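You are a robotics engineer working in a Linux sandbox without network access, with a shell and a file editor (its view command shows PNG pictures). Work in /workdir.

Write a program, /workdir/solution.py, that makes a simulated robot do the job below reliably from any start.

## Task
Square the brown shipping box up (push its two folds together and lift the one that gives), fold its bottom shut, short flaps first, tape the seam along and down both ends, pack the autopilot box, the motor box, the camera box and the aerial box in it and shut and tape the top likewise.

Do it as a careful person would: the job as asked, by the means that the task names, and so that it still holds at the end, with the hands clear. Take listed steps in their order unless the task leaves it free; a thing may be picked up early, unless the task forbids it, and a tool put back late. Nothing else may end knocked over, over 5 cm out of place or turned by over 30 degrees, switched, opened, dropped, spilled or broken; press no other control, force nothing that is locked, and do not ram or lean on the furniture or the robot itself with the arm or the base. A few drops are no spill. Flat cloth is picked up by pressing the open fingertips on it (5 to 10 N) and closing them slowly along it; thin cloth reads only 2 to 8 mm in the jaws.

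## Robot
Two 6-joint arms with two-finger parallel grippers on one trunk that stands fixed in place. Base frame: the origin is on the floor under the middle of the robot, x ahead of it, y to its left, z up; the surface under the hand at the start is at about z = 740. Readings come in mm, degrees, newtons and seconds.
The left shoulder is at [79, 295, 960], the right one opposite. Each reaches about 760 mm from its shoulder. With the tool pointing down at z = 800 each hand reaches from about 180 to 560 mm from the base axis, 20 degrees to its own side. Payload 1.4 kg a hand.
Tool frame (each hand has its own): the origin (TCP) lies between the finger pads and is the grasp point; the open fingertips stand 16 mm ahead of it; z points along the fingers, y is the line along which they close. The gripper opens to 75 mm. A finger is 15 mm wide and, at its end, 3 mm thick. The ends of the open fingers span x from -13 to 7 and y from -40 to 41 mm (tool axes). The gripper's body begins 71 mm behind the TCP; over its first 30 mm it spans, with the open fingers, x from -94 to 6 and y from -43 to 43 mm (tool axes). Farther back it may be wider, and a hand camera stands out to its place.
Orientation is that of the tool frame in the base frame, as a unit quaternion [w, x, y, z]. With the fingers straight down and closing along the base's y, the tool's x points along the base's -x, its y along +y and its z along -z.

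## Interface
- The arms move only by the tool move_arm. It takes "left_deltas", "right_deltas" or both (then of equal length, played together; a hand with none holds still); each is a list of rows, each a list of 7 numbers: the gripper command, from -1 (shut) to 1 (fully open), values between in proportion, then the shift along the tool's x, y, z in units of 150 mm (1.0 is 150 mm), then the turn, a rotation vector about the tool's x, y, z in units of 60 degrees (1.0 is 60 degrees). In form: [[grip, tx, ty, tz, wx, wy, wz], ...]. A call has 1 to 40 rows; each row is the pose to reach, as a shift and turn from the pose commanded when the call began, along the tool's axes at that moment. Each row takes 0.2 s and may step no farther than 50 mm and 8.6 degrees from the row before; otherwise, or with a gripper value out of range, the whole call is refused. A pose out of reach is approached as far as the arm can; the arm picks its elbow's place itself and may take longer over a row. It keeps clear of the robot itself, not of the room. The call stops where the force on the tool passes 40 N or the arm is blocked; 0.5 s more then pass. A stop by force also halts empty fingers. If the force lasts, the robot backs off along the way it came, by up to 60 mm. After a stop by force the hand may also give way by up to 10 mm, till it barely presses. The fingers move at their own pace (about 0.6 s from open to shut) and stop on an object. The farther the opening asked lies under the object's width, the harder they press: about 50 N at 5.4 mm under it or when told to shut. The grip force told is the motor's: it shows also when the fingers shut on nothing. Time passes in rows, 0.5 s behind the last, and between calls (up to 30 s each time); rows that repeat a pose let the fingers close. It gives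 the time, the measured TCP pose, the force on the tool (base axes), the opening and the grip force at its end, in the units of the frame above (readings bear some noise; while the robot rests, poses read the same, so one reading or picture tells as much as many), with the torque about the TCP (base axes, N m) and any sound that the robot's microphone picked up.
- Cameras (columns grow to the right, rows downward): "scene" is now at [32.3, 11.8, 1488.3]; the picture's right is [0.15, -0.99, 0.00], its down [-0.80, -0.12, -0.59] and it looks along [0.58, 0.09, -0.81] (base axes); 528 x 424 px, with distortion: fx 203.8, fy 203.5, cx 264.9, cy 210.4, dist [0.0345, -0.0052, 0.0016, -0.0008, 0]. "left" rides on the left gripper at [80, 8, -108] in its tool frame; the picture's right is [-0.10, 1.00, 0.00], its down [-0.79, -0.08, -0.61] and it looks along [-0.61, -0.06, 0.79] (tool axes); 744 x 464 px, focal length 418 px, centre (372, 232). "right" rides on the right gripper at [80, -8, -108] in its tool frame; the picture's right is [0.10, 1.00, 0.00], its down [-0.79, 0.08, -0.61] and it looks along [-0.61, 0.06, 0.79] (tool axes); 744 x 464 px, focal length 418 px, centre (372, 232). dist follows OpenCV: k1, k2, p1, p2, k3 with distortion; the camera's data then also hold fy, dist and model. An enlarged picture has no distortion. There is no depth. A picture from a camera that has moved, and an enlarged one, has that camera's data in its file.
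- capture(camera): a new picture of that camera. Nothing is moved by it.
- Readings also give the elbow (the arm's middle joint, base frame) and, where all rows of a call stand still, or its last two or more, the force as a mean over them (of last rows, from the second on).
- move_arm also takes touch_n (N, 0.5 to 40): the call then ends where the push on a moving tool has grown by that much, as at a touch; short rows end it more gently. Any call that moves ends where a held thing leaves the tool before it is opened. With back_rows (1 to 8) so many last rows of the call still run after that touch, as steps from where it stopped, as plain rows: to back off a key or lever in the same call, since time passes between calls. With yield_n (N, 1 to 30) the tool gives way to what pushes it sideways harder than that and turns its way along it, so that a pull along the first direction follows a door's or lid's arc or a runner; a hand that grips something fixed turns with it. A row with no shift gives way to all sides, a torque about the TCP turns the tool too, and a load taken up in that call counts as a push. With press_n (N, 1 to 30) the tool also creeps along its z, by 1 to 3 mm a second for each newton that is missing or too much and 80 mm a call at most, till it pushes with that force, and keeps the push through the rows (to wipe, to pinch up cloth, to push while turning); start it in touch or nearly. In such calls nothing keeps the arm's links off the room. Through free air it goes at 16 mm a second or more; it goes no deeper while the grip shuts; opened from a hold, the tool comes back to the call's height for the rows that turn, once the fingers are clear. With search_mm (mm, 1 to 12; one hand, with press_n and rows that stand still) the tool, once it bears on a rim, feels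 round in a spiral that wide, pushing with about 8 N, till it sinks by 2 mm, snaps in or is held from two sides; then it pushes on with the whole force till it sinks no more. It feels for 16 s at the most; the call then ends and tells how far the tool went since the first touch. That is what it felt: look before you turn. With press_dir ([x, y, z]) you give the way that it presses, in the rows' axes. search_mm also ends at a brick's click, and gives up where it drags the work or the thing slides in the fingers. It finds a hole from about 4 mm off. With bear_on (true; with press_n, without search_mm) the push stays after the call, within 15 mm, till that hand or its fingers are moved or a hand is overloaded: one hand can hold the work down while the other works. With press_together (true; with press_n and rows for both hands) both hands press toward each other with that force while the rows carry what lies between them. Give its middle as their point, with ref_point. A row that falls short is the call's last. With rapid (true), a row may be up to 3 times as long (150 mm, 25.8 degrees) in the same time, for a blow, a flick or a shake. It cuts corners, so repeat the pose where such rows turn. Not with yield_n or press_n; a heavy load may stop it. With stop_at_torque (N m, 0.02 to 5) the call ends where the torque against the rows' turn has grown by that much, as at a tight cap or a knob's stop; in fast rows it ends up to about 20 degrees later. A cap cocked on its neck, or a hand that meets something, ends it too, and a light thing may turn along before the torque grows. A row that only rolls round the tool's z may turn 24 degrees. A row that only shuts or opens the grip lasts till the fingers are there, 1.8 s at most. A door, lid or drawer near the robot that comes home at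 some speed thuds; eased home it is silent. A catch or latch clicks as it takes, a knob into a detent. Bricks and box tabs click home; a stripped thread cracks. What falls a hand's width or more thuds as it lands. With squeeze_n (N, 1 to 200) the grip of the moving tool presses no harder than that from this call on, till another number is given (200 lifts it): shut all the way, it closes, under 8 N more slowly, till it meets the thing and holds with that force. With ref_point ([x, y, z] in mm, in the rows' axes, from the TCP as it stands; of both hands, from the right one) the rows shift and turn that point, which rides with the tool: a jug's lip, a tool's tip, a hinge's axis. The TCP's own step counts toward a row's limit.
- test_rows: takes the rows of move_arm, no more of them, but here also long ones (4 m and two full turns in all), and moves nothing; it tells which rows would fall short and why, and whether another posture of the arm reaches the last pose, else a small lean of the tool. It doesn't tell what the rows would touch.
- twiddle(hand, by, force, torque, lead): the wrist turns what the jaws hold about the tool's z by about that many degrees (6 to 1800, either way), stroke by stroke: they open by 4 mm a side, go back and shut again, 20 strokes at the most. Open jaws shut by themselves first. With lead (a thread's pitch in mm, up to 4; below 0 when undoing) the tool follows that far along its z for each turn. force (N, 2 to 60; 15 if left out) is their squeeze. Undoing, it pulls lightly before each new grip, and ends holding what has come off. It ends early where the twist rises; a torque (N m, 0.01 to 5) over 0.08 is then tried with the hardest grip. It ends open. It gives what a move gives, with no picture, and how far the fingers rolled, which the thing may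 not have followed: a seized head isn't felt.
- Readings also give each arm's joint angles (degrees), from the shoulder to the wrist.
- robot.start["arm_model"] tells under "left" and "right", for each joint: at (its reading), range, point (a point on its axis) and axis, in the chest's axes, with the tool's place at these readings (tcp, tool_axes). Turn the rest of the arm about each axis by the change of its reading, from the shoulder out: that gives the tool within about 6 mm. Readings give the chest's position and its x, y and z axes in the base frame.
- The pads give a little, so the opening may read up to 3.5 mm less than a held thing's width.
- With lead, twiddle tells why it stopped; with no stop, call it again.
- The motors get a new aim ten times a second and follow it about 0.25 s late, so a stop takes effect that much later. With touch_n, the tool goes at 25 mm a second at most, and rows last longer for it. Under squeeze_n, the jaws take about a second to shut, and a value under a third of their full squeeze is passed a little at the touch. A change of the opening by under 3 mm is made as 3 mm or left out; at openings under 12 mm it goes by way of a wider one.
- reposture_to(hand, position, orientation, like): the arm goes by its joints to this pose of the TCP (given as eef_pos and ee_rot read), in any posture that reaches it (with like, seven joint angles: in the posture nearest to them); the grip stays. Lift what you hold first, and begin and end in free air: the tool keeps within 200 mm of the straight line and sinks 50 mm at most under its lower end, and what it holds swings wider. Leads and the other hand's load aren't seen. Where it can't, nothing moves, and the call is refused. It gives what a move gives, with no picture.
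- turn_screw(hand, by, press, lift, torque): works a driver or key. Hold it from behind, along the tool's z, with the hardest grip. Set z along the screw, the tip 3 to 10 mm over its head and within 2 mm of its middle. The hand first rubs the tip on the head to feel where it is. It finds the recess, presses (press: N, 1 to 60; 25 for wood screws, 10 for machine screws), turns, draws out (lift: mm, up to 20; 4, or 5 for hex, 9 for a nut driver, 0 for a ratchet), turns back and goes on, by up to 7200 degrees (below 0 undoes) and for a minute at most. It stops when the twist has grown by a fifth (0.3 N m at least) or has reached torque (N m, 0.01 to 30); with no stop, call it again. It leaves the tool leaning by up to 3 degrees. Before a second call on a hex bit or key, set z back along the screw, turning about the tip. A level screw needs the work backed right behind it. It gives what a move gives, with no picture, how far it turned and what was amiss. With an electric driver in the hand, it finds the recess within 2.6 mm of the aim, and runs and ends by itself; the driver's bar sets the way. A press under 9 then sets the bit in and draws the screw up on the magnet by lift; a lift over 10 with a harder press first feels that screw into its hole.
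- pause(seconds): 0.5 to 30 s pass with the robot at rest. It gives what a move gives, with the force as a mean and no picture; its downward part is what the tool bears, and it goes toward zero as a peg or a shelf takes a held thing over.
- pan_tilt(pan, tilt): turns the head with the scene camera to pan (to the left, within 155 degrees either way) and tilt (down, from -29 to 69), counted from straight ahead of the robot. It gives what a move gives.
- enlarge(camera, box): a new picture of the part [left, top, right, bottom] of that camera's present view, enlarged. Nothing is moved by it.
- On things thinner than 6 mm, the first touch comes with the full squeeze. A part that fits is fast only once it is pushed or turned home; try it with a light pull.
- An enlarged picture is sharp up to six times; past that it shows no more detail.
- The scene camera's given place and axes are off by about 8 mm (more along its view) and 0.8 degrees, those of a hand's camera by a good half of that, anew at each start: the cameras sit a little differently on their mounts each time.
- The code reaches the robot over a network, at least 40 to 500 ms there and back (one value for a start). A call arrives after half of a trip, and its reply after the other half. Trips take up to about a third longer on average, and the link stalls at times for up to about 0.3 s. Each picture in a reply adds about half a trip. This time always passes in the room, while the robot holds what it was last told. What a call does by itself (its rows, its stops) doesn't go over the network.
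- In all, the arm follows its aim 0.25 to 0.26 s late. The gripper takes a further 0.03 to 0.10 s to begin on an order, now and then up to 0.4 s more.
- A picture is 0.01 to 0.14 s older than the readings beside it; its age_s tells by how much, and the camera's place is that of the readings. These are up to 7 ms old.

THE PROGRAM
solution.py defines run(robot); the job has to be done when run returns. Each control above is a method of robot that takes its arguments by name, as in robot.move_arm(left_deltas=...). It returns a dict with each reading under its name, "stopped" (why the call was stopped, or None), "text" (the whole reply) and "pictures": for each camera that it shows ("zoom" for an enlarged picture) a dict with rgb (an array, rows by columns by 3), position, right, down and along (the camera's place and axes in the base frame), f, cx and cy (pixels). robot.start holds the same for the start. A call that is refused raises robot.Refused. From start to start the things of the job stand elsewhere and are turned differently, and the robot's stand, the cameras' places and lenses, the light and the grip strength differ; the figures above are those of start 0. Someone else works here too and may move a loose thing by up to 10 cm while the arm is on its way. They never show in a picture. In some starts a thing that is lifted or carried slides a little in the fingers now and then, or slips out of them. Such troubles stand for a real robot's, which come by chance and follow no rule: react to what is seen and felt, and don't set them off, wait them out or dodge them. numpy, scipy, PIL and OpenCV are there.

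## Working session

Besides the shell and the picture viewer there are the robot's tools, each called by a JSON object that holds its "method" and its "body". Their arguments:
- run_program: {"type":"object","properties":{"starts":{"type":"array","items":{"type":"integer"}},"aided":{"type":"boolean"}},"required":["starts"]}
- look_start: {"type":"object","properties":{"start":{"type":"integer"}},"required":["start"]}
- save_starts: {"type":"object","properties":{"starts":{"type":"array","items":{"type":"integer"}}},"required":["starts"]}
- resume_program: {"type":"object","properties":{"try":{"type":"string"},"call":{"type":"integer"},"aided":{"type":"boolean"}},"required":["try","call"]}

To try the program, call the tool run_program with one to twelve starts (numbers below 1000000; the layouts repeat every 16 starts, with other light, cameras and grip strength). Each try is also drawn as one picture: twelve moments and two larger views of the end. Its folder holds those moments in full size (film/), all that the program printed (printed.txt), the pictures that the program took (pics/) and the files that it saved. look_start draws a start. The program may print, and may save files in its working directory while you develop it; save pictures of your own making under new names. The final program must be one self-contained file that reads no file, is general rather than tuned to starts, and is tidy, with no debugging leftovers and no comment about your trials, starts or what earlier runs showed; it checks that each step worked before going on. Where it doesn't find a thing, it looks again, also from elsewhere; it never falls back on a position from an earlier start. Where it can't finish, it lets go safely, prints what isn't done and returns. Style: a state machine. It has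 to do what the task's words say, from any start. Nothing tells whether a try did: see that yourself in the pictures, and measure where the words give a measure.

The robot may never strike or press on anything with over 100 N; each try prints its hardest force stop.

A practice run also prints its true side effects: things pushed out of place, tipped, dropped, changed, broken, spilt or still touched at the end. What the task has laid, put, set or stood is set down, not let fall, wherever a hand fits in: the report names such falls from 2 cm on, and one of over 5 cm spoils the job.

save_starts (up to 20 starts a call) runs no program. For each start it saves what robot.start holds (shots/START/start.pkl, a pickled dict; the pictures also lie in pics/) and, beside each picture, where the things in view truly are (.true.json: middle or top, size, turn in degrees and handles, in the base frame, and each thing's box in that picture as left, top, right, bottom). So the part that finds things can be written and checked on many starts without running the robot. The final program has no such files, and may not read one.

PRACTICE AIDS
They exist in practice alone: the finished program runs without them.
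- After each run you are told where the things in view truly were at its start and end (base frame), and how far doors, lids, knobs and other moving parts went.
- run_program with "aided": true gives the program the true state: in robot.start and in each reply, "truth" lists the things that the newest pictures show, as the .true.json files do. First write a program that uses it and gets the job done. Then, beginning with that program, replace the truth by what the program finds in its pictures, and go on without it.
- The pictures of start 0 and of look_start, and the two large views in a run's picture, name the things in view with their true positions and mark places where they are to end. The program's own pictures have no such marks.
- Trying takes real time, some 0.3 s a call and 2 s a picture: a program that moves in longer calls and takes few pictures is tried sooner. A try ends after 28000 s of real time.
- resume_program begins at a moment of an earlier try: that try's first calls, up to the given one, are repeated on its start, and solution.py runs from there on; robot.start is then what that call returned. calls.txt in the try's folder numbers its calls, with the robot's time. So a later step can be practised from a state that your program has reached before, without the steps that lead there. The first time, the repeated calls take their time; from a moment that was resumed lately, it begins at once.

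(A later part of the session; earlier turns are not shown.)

```bash
cd /workdir; cat src/b_eye.py
```

```text
# ---------------------------------------------------------------- the things of the job

LENGTH, WIDTH, WALL, FLAP, CARD = 220.0, 150.0, 101.0, 76.0, 3.5
ITEMS = {'autopilot': ('blue', (95, 54, 30)), 'motor': ('red', (55, 50, 40)),
         'camera': ('yellow', (65, 45, 35)), 'aerial': ('green', (85, 36, 30))}
ROLL, HANDLE, ROLLER = vec(37, 8, 0), vec(-45, -17, 0), vec(142, -51, 0)
GUN_MIDDLE = 29.0


def tube(place, shear, far):
    """The box on a long wall, whose middle is the place: its end walls raised by `shear`, its far flaps `far` long."""
    lower = corners((-LENGTH / 2, LENGTH / 2), (2 - WALL / 2 - FLAP, WALL / 2 + far - 2), (1,))
    return [place.all(np.r_[lower, lower + (WIDTH * cos(shear), 0, WIDTH * sin(shear) + CARD)])]


def carton(place, rim, short=0.0, right=0.0, left=0.0):
    """The box standing with its rim at this height, its short and its two long upper flaps turned in by these angles."""
    u, v, flap = LENGTH / 2, WIDTH / 2, FLAP - 2
    solids = [corners((-u, u), (-v, v), (0, rim))]
    for s, long in ((1, left), (-1, right)):
        solids.append(np.r_[corners((s * u,), (4 - v, v - 4), (rim - CARD,)),
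                            corners((s * (u - flap * sin(short)),), (4 - v, v - 4), (rim - CARD + flap * cos(short),))])
        solids.append(np.r_[corners((4 - u, u - 4), (s * v,), (rim,)),
                            corners((4 - u, u - 4), (s * (v - flap * sin(long)),), (rim + flap * cos(long),))])
    return [place.all(solid) for solid in solids]


def cuboid(place, length, width, height, lift=0.0):
    return [place.all(corners((-length / 2, length / 2), (-width / 2, width / 2), (lift, lift + height)))]


def gun(place):
    roll = [ROLL + (54.5 * cos(a), 54.5 * sin(a), z) for a in range(0, 360, 20) for z in (5, 53)]
    return [place.all(np.array(roll)), place.all(corners((-153, -23), (-28, -6), (4, 36)))]


class Thing:
    """A thing on the table: its outline is shape(place, *form), and it looks the same when turned by `period`."""

    def __init__(self, name, colour, shape, form=(), period=180):
        self.name, self.colour, self.shape, self.form, self.period = name, colour, shape, form, period
        self.place = None

    def solids(self, place=None):
        return self.shape(place or self.place, *self.form)

    def block(self, place=None):
        return Block(place or self.place, self.solids(place))


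# ---------------------------------------------------------------- pictures

def tints(rgb):
    """Redness, yellowness and lightness of each pixel, as logarithms."""
    logs = np.log(cv2.GaussianBlur(np.asarray(rgb, np.float32), (0, 0), 0.8) + 6)
    return np.dstack([logs[..., 0] - logs[..., 1], logs[..., 1] - logs[..., 2], logs.mean(axis=2)])


def table_tint(rgb):
    """The commonest beige of a picture."""
    pixels = tints(rgb)[::3, ::3].reshape(-1, 3)
    tint = vec(0.09, 0.19, 5.0)
    for radius in (0.09, 0.07, 0.05, 0.05):
        alike = (np.linalg.norm(pixels[:, :2] - tint[:2], axis=1) < radius) & (pixels[:, 2] > 4.2)
        if alike.sum() > 200:
            tint = np.median(pixels[alike], axis=0)
    return tint


class View:
    """An undistorted picture with its camera's place, and its pixels sorted by colour."""

    def __init__(self, picture, table, shift=(0, 0, 0), twist=np.eye(3)):
        self.origin = vec(*picture['position']) + shift
        self.axes = twist @ np.column_stack([picture['right'], picture['down'], picture['along']])
        self.f, self.centre = picture['f'], vec(picture['cx'], picture['cy'])
        red, yellow, self.light = np.moveaxis(tints(picture['rgb']) - table, 2, 0)
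        self.warmth, self.hidden = red + yellow, np.zeros(red.shape, bool)
        self.colour = {'blue': yellow < -0.45, 'green': (red < -0.35) & (yellow > -0.45),
                       'red': (red > 0.4) & (yellow < 0.2), 'yellow': (yellow > 0.55) & (red < 0.19),
                       'orange': (yellow > 0.38) & (red > 0.19),
                       'brown': (self.warmth > 0.14) & (red > 0.04) & (red < 0.4) & (yellow > 0.02) & (yellow < 0.38),
                       'beige': (np.hypot(red, yellow) < 0.1) & (self.light > -0.7)}
        self.colour['dark'] = (self.light < -0.6) & (np.abs(self.warmth + 0.15) < 0.25)

    def pixels(self, points):
        seen = (points - self.origin) @ self.axes
        return self.centre + self.f * seen[..., :2] / np.maximum(seen[..., 2:], 20.0)

    def on_level(self, pixel, z):
        ray = self.axes @ np.r_[(pixel - self.centre) / self.f, 1]
        return self.origin + ray * (z - self.origin[2]) / ray[2]

    def scale(self, point):
        """Pixels to a millimetre at a point."""
        return self.f / max((point - self.origin) @ self.axes[:, 2], 20.0)

    def sample(self, image, points):
        where = self.pixels(points).astype(np.float32)
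        return cv2.remap(image.astype(np.float32), where[..., 0], where[..., 1], cv2.INTER_LINEAR)

    def cover(self, solids):
        mask = np.zeros(self.light.shape, np.uint8)
        for solid in solids:
            cv2.fillConvexPoly(mask, cv2.convexHull(np.int32(self.pixels(solid) * 16)), 1, shift=4)
        return mask

    def hide_arms(self, hands):
        mask = self.hidden.astype(np.uint8)
        for h in hands:
            joints = forward(h.side, h.q + h.zero)[2][1:5] + h.offset
            for a, b, radius in zip(joints, joints[1:], (62, 56, 45)):
                ends = [tuple(int(v) for v in self.pixels(p)) for p in (a, b)]
                cv2.line(mask, *ends, 1, int(2 * radius * max(self.scale(a), self.scale(b))))
        self.hidden = mask > 0

    def hide(self, solids, margin):
        size = 2 * int(margin * self.scale(solids[0][0])) + 1
        self.hidden = self.hidden | (cv2.dilate(self.cover(solids), np.ones((size, size), np.uint8)) > 0)

    def any(self, *colours):
        return np.any([self.colour[c] for c in colours], axis=0)

    def votes(self, colour, scale):
        """For each pixel, how far it speaks for (up to 1) or against (down to -1) a thing of this colour."""
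        printed = ('blue', 'green', 'red', 'yellow')
        if colour == 'brown':
            votes = np.where(self.any('brown', 'orange'), 1.0, np.where(self.any('dark', *printed), 0.0, -1.0))
        elif colour == 'orange':
            votes = np.where(self.any('orange', 'red'), 1.0, np.where(self.any('dark'), 0.0, -1.0))
        else:
            own = cv2.morphologyEx(self.any(colour).astype(np.uint8), cv2.MORPH_OPEN, np.ones((2, 2)))
            label = (self.warmth < -0.13) & (cv2.distanceTransform(1 - own, cv2.DIST_L2, 3) < 17 * scale)
            votes = np.where(self.any(colour), 1.0, np.where(label, 0.7, -0.3))
            votes = np.where(self.any('beige', *(c for c in printed if c != colour)), -1.0, votes)
            votes = np.where(self.any('dark'), 0.0, votes)
        return (votes * ~self.hidden).astype(np.float32)

    def fit(self, votes, shape, guess, steps):
        """The numbers for which the outline of shape(*numbers) takes in the most votes, by a pattern search."""
        def score(numbers):
            mask = self.cover(shape(*numbers))
            return cv2.mean(votes, mask)[0] * cv2.countNonZero(mask)

        best = vec(*guess)
        top, moves = score(best), [move for move in np.diag(vec(*steps)) if move.any()]
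        moves += [a + s * b for i, a in enumerate(moves) for b in moves[:i] for s in (1, -1)]
        for size in (1, 0.5, 0.25, 0.12, 0.06):
            for _ in range(15):
                before = top
                for trial in (s * size * move for move in moves for s in (1, -1)):
                    value = score(best + trial)
                    if value > top:
                        best, top = best + trial, value
                if top == before:
                    break
        return best, top

    def agreement(self, votes, solids):
        """How well an outline suits the votes, from 0 to 1: full inside, empty just outside, and mostly in sight."""
        inside = self.cover(solids)
        rim = int(2 * max(3, 8 * self.scale(solids[0].mean(axis=0))) + 1)
        around = cv2.dilate(inside, np.ones((rim, rim), np.uint8)) > inside
        inner = (inside > 0) & ~(cv2.erode(inside, np.ones((rim, rim), np.uint8)) > 0)
        good = np.sum(votes[inner] > 0) + np.sum(votes[around] < 0)
        bad = np.sum(votes[inner] < -0.5) + np.sum(votes[around] > 0)
        return good / max(good + bad, 0.4 * (inner.sum() + around.sum()), 1)

    def find(self, thing, seeds, loose=()):
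        """The best fit of a thing from these places, with steps `loose` for its form: (agreement, place, form)."""
        def shape(x, y, yaw, *form):
            return thing.shape(Place(x, y, yaw), *form)

        if not seeds:
            return 0.0, None, None
        votes = self.votes(thing.colour, self.scale(seeds[0].p))
        steps = (14, 14, 8) + (loose or (0,) * len(thing.form))
        fits = [self.fit(votes, shape, (s.x, s.y, s.yaw, *thing.form), steps) for s in seeds]
        best = max(fits, key=lambda fit: fit[1])[0]
        return self.agreement(votes, shape(*best)), Place(*best[:3]), tuple(best[3:])

    def blobs(self, colour, z, least):
        """The middles, at height z, of the patches of a colour that are over `least` mm2, largest first."""
        mask = cv2.morphologyEx((self.colour[colour] & ~self.hidden).astype(np.uint8), cv2.MORPH_CLOSE, np.ones((3, 3)))
        _, _, stats, middles = cv2.connectedComponentsWithStats(mask)
        points = [self.on_level(m, z) for m in middles[1:]]
        found = [(area / self.scale(p) ** 2, p) for area, p in zip(stats[1:, cv2.CC_STAT_AREA], points)]
        found.sort(key=lambda blob: -blob[0])
        return [p for area, p in found if area > least and 130 < p[0] < 850 and abs(p[1]) < 850]

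    def fingertip(self, hand):
        """The pixel where the shut fingers of a hand end, or None."""
        tip, along = hand.point(), hand.R[:, 2]
        guess, scale = self.pixels(tip), self.scale(tip)
        ahead = unit(self.pixels(tip + along) - guess)
        grey = ((self.light < -0.45) & (self.warmth < 0.0) & (self.warmth > -0.5)).astype(np.uint8)
        labels = cv2.connectedComponents(cv2.morphologyEx(grey, cv2.MORPH_OPEN, np.ones((2, 2))))[1]
        root = labels[self.cover([hand.p + corners((-40, 0), (-12, 12), (-70, -45)) @ hand.R.T]) > 0]
        if not root.any():
            return None
        spots = np.argwhere(labels == np.bincount(root[root > 0]).argmax())[:, ::-1] - 0.5
        spots = spots[np.linalg.norm(spots - guess, axis=1) < 62 * scale]
        if len(spots) < 50:
            return None
        reach = spots @ ahead
        end = spots[reach > reach.max() - 2.0 * scale]
        pointed = np.ptp(end @ (ahead[1], -ahead[0])) < 20 * scale and np.linalg.norm(end.mean(axis=0) - guess) < 48 * scale
        return end.mean(axis=0) + ahead * scale if pointed else None


USUAL_ERRORS = np.r_[5, 5, 6, 0.5, 0.5, 0.5, [0.6, 0.7, 0.7, 3, 2.3, 1.8, 2, 3, 2] * 2]


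class Eye:
    """Takes pictures, and corrects the scene camera's place by where it has seen the fingertips."""

    def __init__(self, robot, hands):
        self.robot, self.hands = robot, hands
        self.shift, self.twist, self.tints, self.whole = np.zeros(3), np.eye(3), {}, None

    def turn(self, pan, tilt):
        self.robot.pan_tilt(pan=pan, tilt=tilt)
        picture = self.robot.capture(camera='scene')['pictures']['scene']
        self.tints['scene'] = table_tint(picture['rgb'])
        self.whole = View(picture, self.tints['scene'])

    def look(self, points, margin):
        """An enlarged scene picture that holds these points."""
        spots = self.whole.pixels(np.atleast_2d(points))
        size = vec(*self.whole.light.shape[::-1])
        room = margin * self.whole.scale(np.atleast_2d(points).mean(axis=0))
        half = size * min(np.max((np.ptp(spots, axis=0) / 2 + room) / size), 0.5)
        middle = np.clip((spots.min(axis=0) + spots.max(axis=0)) / 2, half, size - half)
        reply = self.robot.enlarge(camera='scene', box=[int(v) for v in np.r_[middle - half, middle + half]])
        view = View(reply['pictures']['zoom'], self.tints['scene'], self.shift, self.twist)
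        view.hide_arms(self.hands)
        return view

    def from_hand(self, hand):
        picture = self.robot.capture(camera=hand.name)['pictures'][hand.name]
        twist, lens = hand.R @ hand.reading[1].T, vec(*picture['position'])
        tint = self.tints.setdefault(hand.name, table_tint(picture['rgb']))
        return View(picture, tint, hand.p + twist @ (lens - hand.reading[0]) - lens, twist)

    def calibrate(self, sightings):
        """Fits the errors of the camera's place and of the arms' joints to sightings (view, hand, joint angles, pixel).

        An arm's readings are taken to be nearly right where its tool points down, straight ahead of the shoulder."""
        def arm(x, hand):
            zero, rest = np.split(x[6:].reshape(2, 9)[self.hands.index(hand)], [6])
            ahead = vec(400, 300 * hand.side, 800)
            return zero, rest + ahead - forward(hand.side, inverse(hand.side, ahead, DOWN)[0] + zero)[0]

        def misses(x):
            twist, arms = Rot.from_rotvec(np.radians(x[3:6])).as_matrix(), {h: arm(x, h) for h in self.hands}
            errors = []
            for view, hand, q, pixel in sightings:
                p, R = forward(hand.side, q + arms[hand][0])[:2]
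                seen = (p + R @ TIP + arms[hand][1] - view.origin - x[:3]) @ twist @ view.axes
                errors.append((seen[:2] - (pixel - view.centre) * seen[2] / view.f) / 1.8)
            return np.r_[np.ravel([e / (1 + e @ e / 4) ** 0.3 for e in errors]), x / USUAL_ERRORS]

        x = least_squares(misses, np.zeros(24)).x
        self.shift, self.twist = x[:3], Rot.from_rotvec(np.radians(x[3:6])).as_matrix()
        for hand in self.hands:
            hand.adjust(*arm(x, hand))
```

```bash
cd /workdir; cat src/c_job.py
```

```text
# ---------------------------------------------------------------- the job

HEAD = -12, 57
WORKSPACE = corners((200, 760), (-760, 480), (TABLE,))
PARKED = {LEFT: vec(-62, -10, 110, 70, 90, 0), RIGHT: vec(-85, -10, 110, 70, 90, 0)}
ASIDE = {LEFT: vec(-25, -8, 104, 66, 90, 0), RIGHT: vec(-25, -8, 104, 66, 90, 0)}
# Where the fingertips are shown to the scene camera (x, y, z), and how (heading, tilt, roll).
SHOWN = ((340, 300, 840, -90, 25, 0), (540, 300, 840, -60, 25, 0), (480, 90, 840, -90, 50, 0), (340, 90, 840, -90, 50, 0), (410, 90, 910, -90, 25, 0),
         (410, 190, 970, -60, 88, 0), (340, 90, 970, 0, 88, 0), (410, 90, 970, -90, 25, -90), (540, 90, 840, -60, 50, -90), (540, 90, 840, -30, 70, -90),
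         (340, 300, 840, -30, 50, -90), (340, 300, 840, -60, 70, -90))
SURE = 0.7
GENTLE, FIRM = 16, 200
# The jaws in the axes of the gun as it hangs in them, the roller's push, and the length of tape that one rip unwinds.
HUNG, ROLLING, RIP = lean(0, 17) @ rz(180), 8.5, 18.6
RIM = {'bottom': WALL + FLAP, 'top': WALL + CARD}
# Where each small box goes (along and across the big one), how the tool tilts and leans, and where along it it is held.
PACKING = {'autopilot': (54, 36, 15, 20, -30), 'motor': (-16, -37, 2, -19, 8),
           'camera': (53, -38, 15, -19, -22), 'aerial': (-48, 42, -10, 20, 27)}


def crease(angle):
    """The moment (N mm) that holds a short flap at an angle."""
    return np.interp(angle, [0, 22, 60, 95, 160], [50, 140, 210, 220, 240])


class Stretch:
    """A way of the roller over a face of the box, counted from the middle of its top, and the gun's pitch along it."""

    def __init__(self, start, ahead, inward, length, pitches):
        self.start, self.ahead, self.inward = vec(*start), vec(*ahead), vec(*inward)
        self.length, self.pitches = length, pitches

    def spot(self, along, off=0.0):
        pitch = np.interp(along, (self.length / 2, self.length), self.pitches)
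        return self.start + along * self.ahead - off * self.inward, pitch


BRINK = Stretch((85, -55, 12), (-1, 0, 0), -UP, 10, (85, 85))
FAR_WALL = Stretch((125.5, 0, -46), UP, (-1, 0, 0), 44, (85, 85))
SEAM = Stretch((103, 0, 12), (-1, 0, 0), -UP, 212, (85, 30))
NEAR_WALL = Stretch((-125.5, 0, -9), -UP, (1, 0, 0), 55, (26, 34))


class Grasp:
    """How the jaws sit on a small box, in that box's axes."""

    def __init__(self, item, turn, tilt, side=0.0, along=0.0):
        self.R = lean(turn, tilt, side)
        self.width = item.form[0] if abs(sin(turn)) > 0.7 else item.form[1]
        self.point = rz(turn) @ (along, 0, max(item.form[2] - 10.0, 22.0))
        self.wide = gap(self.width + 32)

    def aim(self, place, grip):
        return Aim(place.at(*self.point), place.R @ self.R, grip)

    def holds(self, hand):
        return self.width - 9 < hand.width < self.width + 5

    def bulk(self, item):
        radius = item.form[2] / 2
        spots = corners(*((radius - size / 2, size / 2 - radius) for size in item.form[:2]), (radius,))
        return np.c_[(spots - self.point) @ self.R, np.full(len(spots), radius + 3)]


class Job:
    """The state machine: each state does one step, checks it, and names the next state."""

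    def __init__(self, robot):
        self.rig = Rig(robot)
        self.left, self.right = self.hands = self.rig.hands
        self.eye = Eye(robot, self.hands)
        self.box = Thing('shipping box', 'brown', tube, (2.0, FLAP), 360)
        self.gun = Thing('tape gun', 'orange', gun, (), 360)
        self.loose = [Thing(name, colour, cuboid, size) for name, (colour, size) in ITEMS.items()]
        self.end, self.stretch = 'bottom', None
        self.roller, self.drift, self.rolled, self.ripped_at, self.rips = None, 0.0, 0.0, 0.0, 0
        self.ground = self.station = self.packing = self.taping = self.gun_home = None
        self.held = self.grasp = self.gun_jaws = None

    # ------------------------------------------------------------ moving about and looking

    def blocks(self, *but):
        things = [t for t in [self.box, self.gun] + self.loose if t.place and t not in but and t is not self.held]
        return [thing.block() for thing in things]

    def travel(self, aims, *but):
        self.rig.travel(aims, self.blocks(*but))

    def withdraw(self, hands, postures):
        self.travel({h: h.posed(postures[h.side]) for h in hands})
        for h in hands:
            self.rig.resync(h)

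    def stand_aside(self, *hands):
        self.withdraw(hands or self.hands, ASIDE)

    def park(self, *hands):
        self.withdraw(hands or self.hands, PARKED)

    def look_for(self, thing, points, margin):
        """A picture in which the tape gun, whose colours would mislead, is blanked out unless it is what is sought."""
        view = self.eye.look(points, margin)
        if self.gun.place and self.gun is not thing and self.gun is not self.held:
            view.hide(self.gun.solids(), 10)
        return view

    def glance(self, thing, loose=()):
        """Looks for a thing at and round its last place. Tells whether it is there, and notes where."""
        last = thing.place
        view = self.look_for(thing, np.concatenate(thing.solids()), 115)
        fit = view.find(thing, [last], loose)
        if fit[0] < 0.8 or not fit[1].near(last, 20, 12):
            fit = max(fit, view.find(thing, self.seeds(thing, view), loose), key=lambda f: f[0])
        if fit[0] >= SURE:
            self.note(thing, *fit[1:])
        return fit[0] >= SURE

    @staticmethod
    def seeds(thing, view):
        """Places from which to fit a thing: on each patch of its colour, turned every way."""
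        middle = np.concatenate(thing.solids(Place(0, 0, 0))).mean(axis=0)
        spots = view.blobs(thing.colour, middle[2], 8000 if thing.colour == 'brown' else 150)[:3]
        return [Place(*spot[:2], yaw).moved(*-middle[:2]) for spot in spots for yaw in range(0, thing.period, 45)]

    @staticmethod
    def note(thing, place, form):
        last = thing.place or place
        if thing.shape is tube and form[1] == FLAP:
            if abs(wrap(place.yaw - last.yaw)) > 90:
                place, form = place.moved(0, 0, 180), (180 - form[0], FLAP)
            if form[0] > 135:
                place, form = place.moved(WIDTH * cos(form[0]), 0), (180 - form[0], FLAP)
        thing.place, thing.form = Place(place.x, place.y, last.yaw + wrap(place.yaw - last.yaw, thing.period)), form

    def search(self, thing, view, loose=()):
        """Looks for a thing in a picture of the whole table, and then closely."""
        for seed in self.seeds(thing, view)[::thing.period // 45]:
            near = [s for s in self.seeds(thing, view) if s.near(seed, 250 if thing is self.box else 120, 360)]
            self.note(thing, *view.find(thing, near, loose)[1:])
            if self.glance(thing, loose):
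                return True
        return False

    def locate(self, thing, loose=()):
        """Finds a thing anew: near its last place, else all over the table with the arms out of the way."""
        if not (thing.place and self.glance(thing, loose)):
            self.park()
            if not self.search(thing, self.look_for(thing, WORKSPACE, 0), loose):
                raise Trouble('the %s is not to be seen' % thing.name)
        return thing.place

    def find_box(self, loose=()):
        self.stand_aside()
        return self.locate(self.box, loose)

    def recognise(self, *outlines):
        """Gives the shipping box that of these outlines (shape, form) which suits it best, and finds its place."""
        self.stand_aside()
        view, fits = self.look_for(self.box, np.concatenate(self.box.solids()), 150), []
        for shape, form in outlines:
            box = Thing(self.box.name, 'brown', shape, form, 360 if shape is tube else 180)
            box.place = self.box.place
            seeds = [seed for seed in self.seeds(box, view) if abs(wrap(seed.yaw - box.place.yaw)) < 50]
            fits.append((view.find(box, seeds + [box.place]), box))
        log('   outlines', [round(f[0][0], 2) for f in fits])
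        fit, self.box = max(fits, key=lambda pair: pair[0][0])
        self.note(self.box, *fit[1:])
        self.locate(self.box, (8, 0) if self.box.shape is tube else ())

    def approach(self, thing, aims):
        """Takes hands next to a thing, and makes sure that it has not been moved meanwhile."""
        self.travel(aims)
        was = thing.place
        if self.glance(thing) and not thing.place.near(was, 22, 9):
            raise Moved('the %s has been moved' % thing.name)
        thing.place = was

    def sight(self, item):
        """Where a small box lies, and how high, as the left hand over it sees it: that cancels the hand's errors."""
        seen = Thing(item.name, item.colour, cuboid, item.form + (0.0,))
        agreement, place, form = self.eye.from_hand(self.left).find(seen, [item.place], (0, 0, 0, 6))
        if agreement < 0.6 or not place.near(item.place, 36, 14) or abs(form[3]) > 25:
            raise Moved('the %s box is no longer where it was' % item.name)
        return place, np.clip(form[3], -8, 8) * 0.6

    def sight_held(self, item, grasp):
        """How the small box in the left hand is off its aim, as the scene camera sees it: a shift and a turn."""
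        aim = self.left.aim
        solid = aim.p + (item.solids(Place(0, 0, 0))[0] - UP * TABLE - grasp.point) @ grasp.R @ aim.R.T
        middle = Place(*solid.mean(axis=0)[:2], 0)
        held = Thing(item.name, item.colour, lambda place: [place.all(middle.local(solid))])
        agreement, place, _ = self.look_for(item, solid, 70).find(held, [middle])
        log('   held', round(agreement, 2), place.p - middle.p, round(place.yaw), DEV['truth'].get(item.name + ' box', {}).get('centre', 0) - solid.mean(axis=0))
        if agreement < 0.6 or not place.near(middle, 35, 15):
            return np.zeros(3), 0.0
        return place.p - middle.p, place.yaw

    def on_table(self, place, length, width):
        """The share of a rectangle that lies on bare table, or on things that will have gone."""
        spots = np.meshgrid(np.linspace(-length / 2, length / 2, 9), np.linspace(-width / 2, width / 2, 9), 0.0)
        cells = np.int32((place.all(np.reshape(spots, (3, -1)).T)[:, :2] + (0, 1000)) / 5)
        return self.ground[tuple(np.clip(cells, 0, np.array(self.ground.shape) - 1).T)].mean()

    # ------------------------------------------------------------ getting ready

    def calibrate(self):
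        """Shows the fingertips to the scene camera, to learn the errors of its place and of the arms' joints."""
        self.eye.turn(*HEAD)
        sightings, low = [], Block(Place(0, 0, 0), [corners((150, 900), (-900, 900), (TABLE, TABLE + 62))])
        for x, y, z, heading, tilt, roll in SHOWN:
            self.rig.travel({h: point_aim(vec(x, y * h.side - 40, z), lean(heading * h.side, tilt) @ rz(roll * h.side))
                             for h in self.hands}, [low])
            for h in self.hands:
                view = self.eye.look(h.point(), 130)
                pixel = view.fingertip(h)
                if pixel is not None:
                    sightings.append((view, h, h.q, pixel))
        self.eye.calibrate(sightings)
        return 'survey'

    def survey(self):
        """Finds every thing and the free table, and chooses where to work."""
        self.park()
        self.locate(self.gun)
        view = self.look_for(self.box, WORKSPACE, 0)
        for thing in [self.box] + self.loose:
            if not self.search(thing, view):
                self.locate(thing)
        self.tell_ends()
        self.gun_home = self.gun.place
        grid = np.stack(np.meshgrid(np.arange(0, 1000, 5.0), np.arange(-1000, 1000, 5.0), TABLE, indexing='ij'), -1)[:, :, 0]
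        ground = view.sample(view.any('beige'), grid) > 0.5
        for thing in [self.box] + self.loose:
            ground |= view.sample(cv2.dilate(view.cover(thing.solids()), np.ones((9, 9), np.uint8)), grid) > 0.5
        self.ground = cv2.medianBlur(ground.astype(np.uint8), 5)
        x = max((458, 468, 448), key=lambda x: round(self.on_table(Place(x, -125, -90), 400, 284), 2))
        self.station = Place(x, -50, -90)
        self.taping = {'bottom': Place(min(x - 8, 450), -50, -33), 'top': Place(x - 8, -115, -36)}
        self.packing = max(Place(390, 15, -90), Place(398, 22, -90), key=lambda place: self.on_table(place, 227, 157))
        return 'clear'

    def tell_ends(self):
        """The slots between the flat box's upper flaps lie nearer to its left fold, which tells its ends apart."""
        view = self.eye.look(self.box.solids()[0], 20)

        def darkness(place):
            spots = np.stack(np.meshgrid(np.arange(15.0, 66), np.r_[-112:-65, 65:112], 7.0), -1)[:, :, 0]
            light = view.sample(view.light, place.all(spots))
            return np.mean(np.median(light, axis=1) - light.min(axis=1))

        self.box.place = max(self.box.place, self.box.place.moved(WIDTH, 0, 180), key=darkness)

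    # ------------------------------------------------------------ carrying the small boxes

    def lane(self):
        """The room that the shipping box and the hands round it will need."""
        steps = [self.box.place.moved(75, 0).toward(self.station.moved(75, 0), s).moved(-75, 0) for s in np.linspace(0, 1, 7)]
        work = Block(Place(0, 0, 0), [corners((150, 600), (-330, 150), (TABLE, TABLE + 250))])
        return [work] + [self.box.block(place) for place in steps]

    def packing_block(self):
        return Block(self.packing, carton(self.packing, RIM['top']))

    def fits(self, item, grasp, place, blocks):
        """Whether the left hand can come down on a small box at a place, and go up again."""
        down = grasp.aim(place, grasp.wide)
        aims = down, down.shifted(UP * 50)
        return (self.left.leeway(*aims) > 2.5 and (down.p + down.R @ LENS)[2] > TABLE + 34
                and all(np.all(self.left.room(aim, blocks)[1:] > 2) for aim in aims))

    def grasps(self, item, place, blocks):
        """The grasps that the left hand can take on a small box, the straightest first."""
        turns = (0, 180, 90, 270) if item.form[0] < 60 else (0, 180)
        options = product(turns, (0, 15, -15, 30, 42, 50), (0, 8, -8, 16, -16))
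        for option in sorted(options, key=lambda o: o[0] % 180 / 20 + abs(o[1]) / 5 + abs(o[2])):
            if self.fits(item, Grasp(item, *option), place, blocks):
                yield Grasp(item, *option)

    def packing_grasp(self, item, place, blocks):
        _, _, tilt, _, along = PACKING[item.name]
        grasps = [Grasp(item, turn, tilt, 0, along) for turn in (0, 180)]
        return next((g for g in grasps if self.fits(item, g, place, blocks + [self.packing_block()])), None)

    def spots(self, item, keep_off):
        """Free places for a small box, with room for the fingers; first those from which it can be packed at once."""
        def outline(thing, place, finger_room):
            sizes = thing.form[0] + finger_room * 0.7, thing.form[1] + finger_room * 2
            return place.all(corners(*(np.linspace(-size / 2, size / 2, 6) for size in sizes), (1,)))

        others, second = [t for t in self.loose if t is not item], []
        blocks, margins = [t.block() for t in others], [Block(t.place, [outline(t, t.place, 33)]) for t in others]
        places = [Place(x, y, yaw) for x in range(280, 640, 10) for y in range(200, 420, 15) for yaw in (-90, 0)]
        for place in sorted(places, key=lambda p: p.x + abs(p.y - 265) / 2 + (p.yaw + 90) / 6):
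            bare, wide = outline(item, place, 0), outline(item, place, 33)
            if (all(block.distance(bare).min() > 20 for block in keep_off) and all(m.distance(bare).min() > 0 for m in margins)
                    and all(block.distance(wide).min() > 0 for block in blocks)
                    and self.on_table(place, item.form[0] + 36, item.form[1] + 36) == 1):
                if self.packing_grasp(item, place, blocks):
                    yield place
                else:
                    second.append(place)
        yield from (place for place in second[::5] if next(self.grasps(item, place, blocks + [self.packing_block()]), None))

    def shift(self, item, keep_off):
        """Carries a small box to a free place. Tells whether there was a way."""
        blocks, spots = self.blocks(item), self.spots(item, keep_off)
        places = []
        for count in (6, 400):
            places += [spot.moved(0, 0, turn) for spot in islice(spots, count) for turn in (0, 180)]
            for grasp, place in product(islice(self.grasps(item, item.place, blocks), 6), places):
                if self.fits(item, grasp, place, blocks):
                    self.pick(item, grasp)
                    self.put(item, grasp, place)
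                    return True
        return False

    def fetch(self, item):
        """Drags a small box under a fingertip to where it can be grasped. Tells whether there was a way."""
        h, rig, blocks, top = self.left, self.rig, self.blocks(item), item.form[2]

        def tip(place, share, z, press=0.0, pull=0.0):
            point = place.at(0, 0, top + z) + way * share - 6 * unit(way)
            return point_aim(point, lean(h.azimuth(point), tilt) @ rz(roll), SHUT, pull * unit(way) - UP * press)

        for length, turn in product((70, 110), (0, 25, -25, 50, -50, 90, -90, 135, -135, 180)):
            way = rz(h.azimuth(item.place.p) + turn) @ (-length, 0, 0)
            path = [Place(*(item.place.p + way * share)[:2], item.place.yaw) for share in (0.25, 0.5, 0.75, 1)]
            outlines = np.concatenate([item.solids(place)[0] for place in path])
            if (all(block.distance(outlines).min() > 6 for block in blocks) and self.on_table(path[-1], 110, 110) > 0.9
                    and next(self.grasps(item, path[-1], blocks), None)):
                for tilt, roll in product((10, 25, 40, 50, 58), (0, -90)):
                    aims = [tip(item.place, share, z) for share in (0, 1) for z in (0, 40)]
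                    if h.leeway(*aims) > 4 and all(np.all(h.room(aim, blocks) > 8) for aim in aims):
                        self.travel({h: aims[1]})
                        rig.settle(h, tries=1)
                        place, lift = self.sight(item)
                        rig.do(Leg({h: tip(place, 0, lift - 4, 1.5)}, step=10))
                        level = h.point()[2] - TABLE - top
                        rig.do({h: tip(place, 0, level, 4)}, Leg({h: tip(place, 1, level, 4, 1.5)}, step=12),
                               Leg({h: tip(place, 1, level)}, rows=2), {h: tip(place, 1, 40)})
                        item.place = path[-1]
                        return True
        return False

    def pick(self, item, grasp):
        h, rig = self.left, self.rig
        self.travel({h: grasp.aim(item.place, grasp.wide).shifted(UP * 50)})
        rig.settle(h, tries=1)
        place, lift = self.sight(item)
        down = grasp.aim(place, grasp.wide).shifted(UP * lift)
        rig.do({h: down.shifted(UP * 36)}, Leg({h: down}, step=12))
        rig.settle(h, tries=2)
        if h.error()[2] < 9:
            rig.do(Leg({h: Aim(grip=SHUT)}, rows=6), squeeze_n=GENTLE)
        if not grasp.holds(h):
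            rig.do(Leg({h: Aim(grip=1.0)}, rows=3), {h: down.shifted(UP * 50, 1.0)}, squeeze_n=FIRM)
            raise Trouble('the %s box was missed' % item.name)
        self.held, self.grasp = item, grasp
        h.bear(1.2, bulk=grasp.bulk(item))
        rig.do(Leg({h: down.shifted(UP * 50, SHUT)}, step=20))

    def put(self, item, grasp, place):
        h, rig = self.left, self.rig
        down = grasp.aim(place, SHUT)
        self.travel({h: down.shifted(UP * 50)})
        rig.do(Leg({h: down.shifted(UP * 10)}, step=16), Leg({h: down.shifted(-UP * 2)}, step=6))
        h.bear()
        item.place, self.held = place, None
        rig.do(Leg({h: Aim(grip=gap(grasp.width + 24))}, rows=3), Leg({h: Aim(down.p + UP * 50)}, step=25), squeeze_n=FIRM)

    def clear(self):
        """Takes the small boxes that are in the way to the left of the table."""
        lane = self.lane()
        self.park(self.left)
        for item in self.loose:
            self.locate(item)
        in_way = [item for item in self.loose
                  if min(block.distance(item.solids()[0]).min() for block in lane) < 12
                  or not next(self.grasps(item, item.place, [self.packing_block()]), None)]
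        if not in_way:
            return 'drag'
        in_way.sort(key=lambda item: -item.place.y)
        if not (any(self.shift(item, lane) for item in in_way) or any(self.fetch(item) for item in in_way)):
            raise Trouble('the %s box cannot be moved out of the way' % in_way[0].name)
        return 'clear'

    # ------------------------------------------------------------ squaring the box up

    def drag(self):
        """Slides the flat box to the station under the fingertips, stroke by stroke."""
        place = self.find_box()
        if place.near(self.station, 11, 3):
            return 'square'
        start, goal = place.moved(75, 0), self.station.moved(75, 0)
        end = start.toward(goal, min(1.0, 48 / max(abs(wrap(goal.yaw - start.yaw)), 1)))
        holds = self.drag_holds(start, end)
        if not holds:
            end = Place(*start.toward(goal, 0.7).p[:2], start.yaw)
            holds = self.drag_holds(start, end, alone=True)
        if not holds:
            raise Trouble('the flat box is out of reach')

        def tips(share, height, press=0.0, pull=0.0):
            aims = {}
            for h, (spot, tilt) in holds.items():
                tip, way = start.toward(end, share).at(*spot, height), end.at(*spot, 0) - start.at(*spot, 0)
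                push = pull * way / max(np.linalg.norm(way), 12) - UP * press
                aims[h] = point_aim(tip, lean(h.azimuth(tip), tilt), SHUT, push)
            return aims

        self.approach(self.box, tips(0, 45))
        self.rig.do(Leg(tips(0, 7), step=15), Leg(tips(0, 7, 5), rows=2),
                    *(Leg(tips(share, 7, 5, 3), step=16) for share in (0.15, 0.4, 0.7, 1)), Leg(tips(1, 7, 5, 3), rows=2),
                    Leg(tips(1, 7, 5), rows=1), Leg(tips(1, 10), rows=2), tips(1, 50))
        self.box.place = end.moved(-75, 0)
        return 'drag'

    def drag_holds(self, start, end, alone=False):
        """Where on the flat box, and how tilted, the fingers are to press."""
        def holds(h, spots):
            for spot in spots:
                tips = [place.at(*spot, z) for place in (start, end) for z in (7, 50)]
                tilts = [t for t in (5, 15, 25, 35, 43) if h.leeway(*(point_aim(p, lean(h.azimuth(p), t)) for p in tips)) > 4]
                if tilts:
                    yield spot, tilts[0], vec(tips[0][1], tips[2][1])

        if alone:
            options = [{h: hold[:2]} for h in self.hands for hold in holds(h, [(0, 0), (40, 0), (-40, 0)])]
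            return min(options, key=lambda o: sum(tilt + abs(spot[0]) for spot, tilt in o.values()), default=None)
        spots = list(product((-140, -80, 0, 80, 140), (-90, 0, 90)))
        pairs = [(a, b) for a, b in product(holds(self.left, spots), holds(self.right, spots)) if min(a[2] - b[2]) > 150]
        best = min(pairs, key=lambda p: p[0][1] + p[1][1] + np.linalg.norm(np.add(p[0][0], p[1][0])) / 4, default=None)
        return best and {self.left: best[0][:2], self.right: best[1][:2]}

    def raising(self, place, shear, force, across_box=0.0):
        """The right fingertip's aim as it pushes the lying box's right wall up to an angle."""
        along, across = vec(cos(shear), 0, sin(shear)), vec(-sin(shear), 0, cos(shear))
        if shear <= 90:
            tip, push = WIDTH * along + (4, 0, -np.interp(shear, [10, 90], [4, 18])), vec(-force, 0, 0)
        else:
            tip, push = 130 * along - 4 * across, force * across
        R = place.R @ ry(np.interp(shear, [30, 100], [-3, 10])) @ rz(90) @ DOWN
        return point_aim(place.at(*tip + (113, across_box, 0)), R, SHUT, place.R @ push)

    def square(self):
        """Pushes the flat box's two folds together and lifts the right one, till its walls stand."""
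        left, right, rig = self.left, self.right, self.rig
        place = self.box.place.moved(0, -4)
        tool = {left: place.R @ ry(-33) @ rz(90) @ DOWN, right: place.R @ ry(-3) @ rz(90) @ DOWN}
        level = {left: 0.0, right: 0.0}

        def tip(h, u, z, push=(0, 0, 0)):
            return point_aim(place.at(u, 0, z + level[h]), tool[h], SHUT, place.R @ push)

        def squeeze(force, z):
            return Leg({left: tip(left, -113, 0, (0.7 * force, 0, -6 - 0.3 * force)),
                        right: tip(right, 263, z, (-force, 0, 0))}, step=12)

        def arc(shear, force):
            return Leg({left: tip(left, -113, 0, (0.7 * force, 0, -min(6, 2 + force) - 0.3 * force)),
                        right: self.raising(place, shear, force)}, step=15)

        self.approach(self.box, {left: tip(left, -127, 40), right: tip(right, 284, 40)})
        rig.do({left: tip(left, -127, 14), right: tip(right, 284, 14)})
        rig.settle(left, right)
        rig.do(Leg({left: tip(left, -127, -3, (0, 0, -6)), right: tip(right, 284, -3, (0, 0, -5))}, step=8))
        level.update({h: np.clip(h.point()[2] - TABLE, -10, 10) for h in self.hands})
        place = place.moved(place.local(left.point())[0] + 113, 0)
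        rig.do({right: tip(right, 296, 6)}, Leg({right: tip(right, 263, 4, (-2, 0, 0))}, step=8), squeeze(4, 3), squeeze(8, 2))
        flat = np.linalg.norm(left.point() - right.point())
        rig.do(squeeze(12, 16))
        for lift in (16, 24):
            rig.do(squeeze(26, lift), Leg(squeeze(26, lift + 3).aims, rows=2))
            rig.do(arc(14, 16), arc(22, 12))
            if np.linalg.norm(left.point() - right.point()) < flat - 3.5:
                rig.do(arc(35, 8), arc(55, 5), arc(75, 3), arc(90, 2), arc(98, 2))
                rig.wait(3)
                rig.do(arc(75, 0), arc(55, 0), arc(35, 0))
                break
        rig.do(Leg({h: h.aim.shifted(0) for h in self.hands}, rows=2),
               {left: tip(left, -140, 60), right: right.aim.shifted(place.R @ (30, 0, 20))})
        self.box.place, self.box.form = place.moved(0, 4), (45.0, FLAP)
        return 'check_square'

    def check_square(self):
        self.recognise(*((tube, (shear, FLAP)) for shear in (2.0, 25.0, 45.0, 70.0, 90.0)))
        shear = self.box.form[0]
        if shear < 14:
            self.box.form = (2.0, FLAP)
            return 'drag'
        return 'overbend' if shear < 84 else 'stand'

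    def overbend(self):
        """Pins the box by a flap and bends its walls far over, so that they spring back to square."""
        left, right, rig = self.left, self.right, self.rig
        place, shear = self.box.place, self.box.form[0]
        tool = lean(place.yaw + 65, 42) @ rz(-90)

        def pin(v, z, force=0.0):
            return {left: point_aim(place.at(0, v, z), tool, SHUT, -UP * force)}

        def push(angle, force, step):
            return Leg({right: self.raising(place, angle, force, -25)}, step=step)

        self.approach(self.box, {**pin(-140, 50), right: push(shear, 0, 0).aims[right].shifted(place.R @ (28, 0, 0))})
        rig.do(pin(-88, 18))
        rig.settle(left, right)
        rig.do(Leg(pin(-88, -6, 2), step=8))
        level = left.point()[2] - TABLE
        rig.do(pin(-88, level, 11))
        for _ in range(2 if shear < 70 else 1):
            rig.do(*(push(angle, 2, 15) for angle in np.linspace(shear, 130, 5)), push(140, 6, 10))
            rig.wait(4)
            snap()
            rig.do(*(push(angle, 0, 22) for angle in (120, 100, 75)))
            shear = 80
        rig.do(Leg(pin(-88, level + 3), rows=2), pin(-105, 24),
               {**pin(-150, 50), right: right.aim.shifted(place.R @ (25, 0, 15))})
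        self.box.form = (88.0, FLAP)
        return 'check_square'
```

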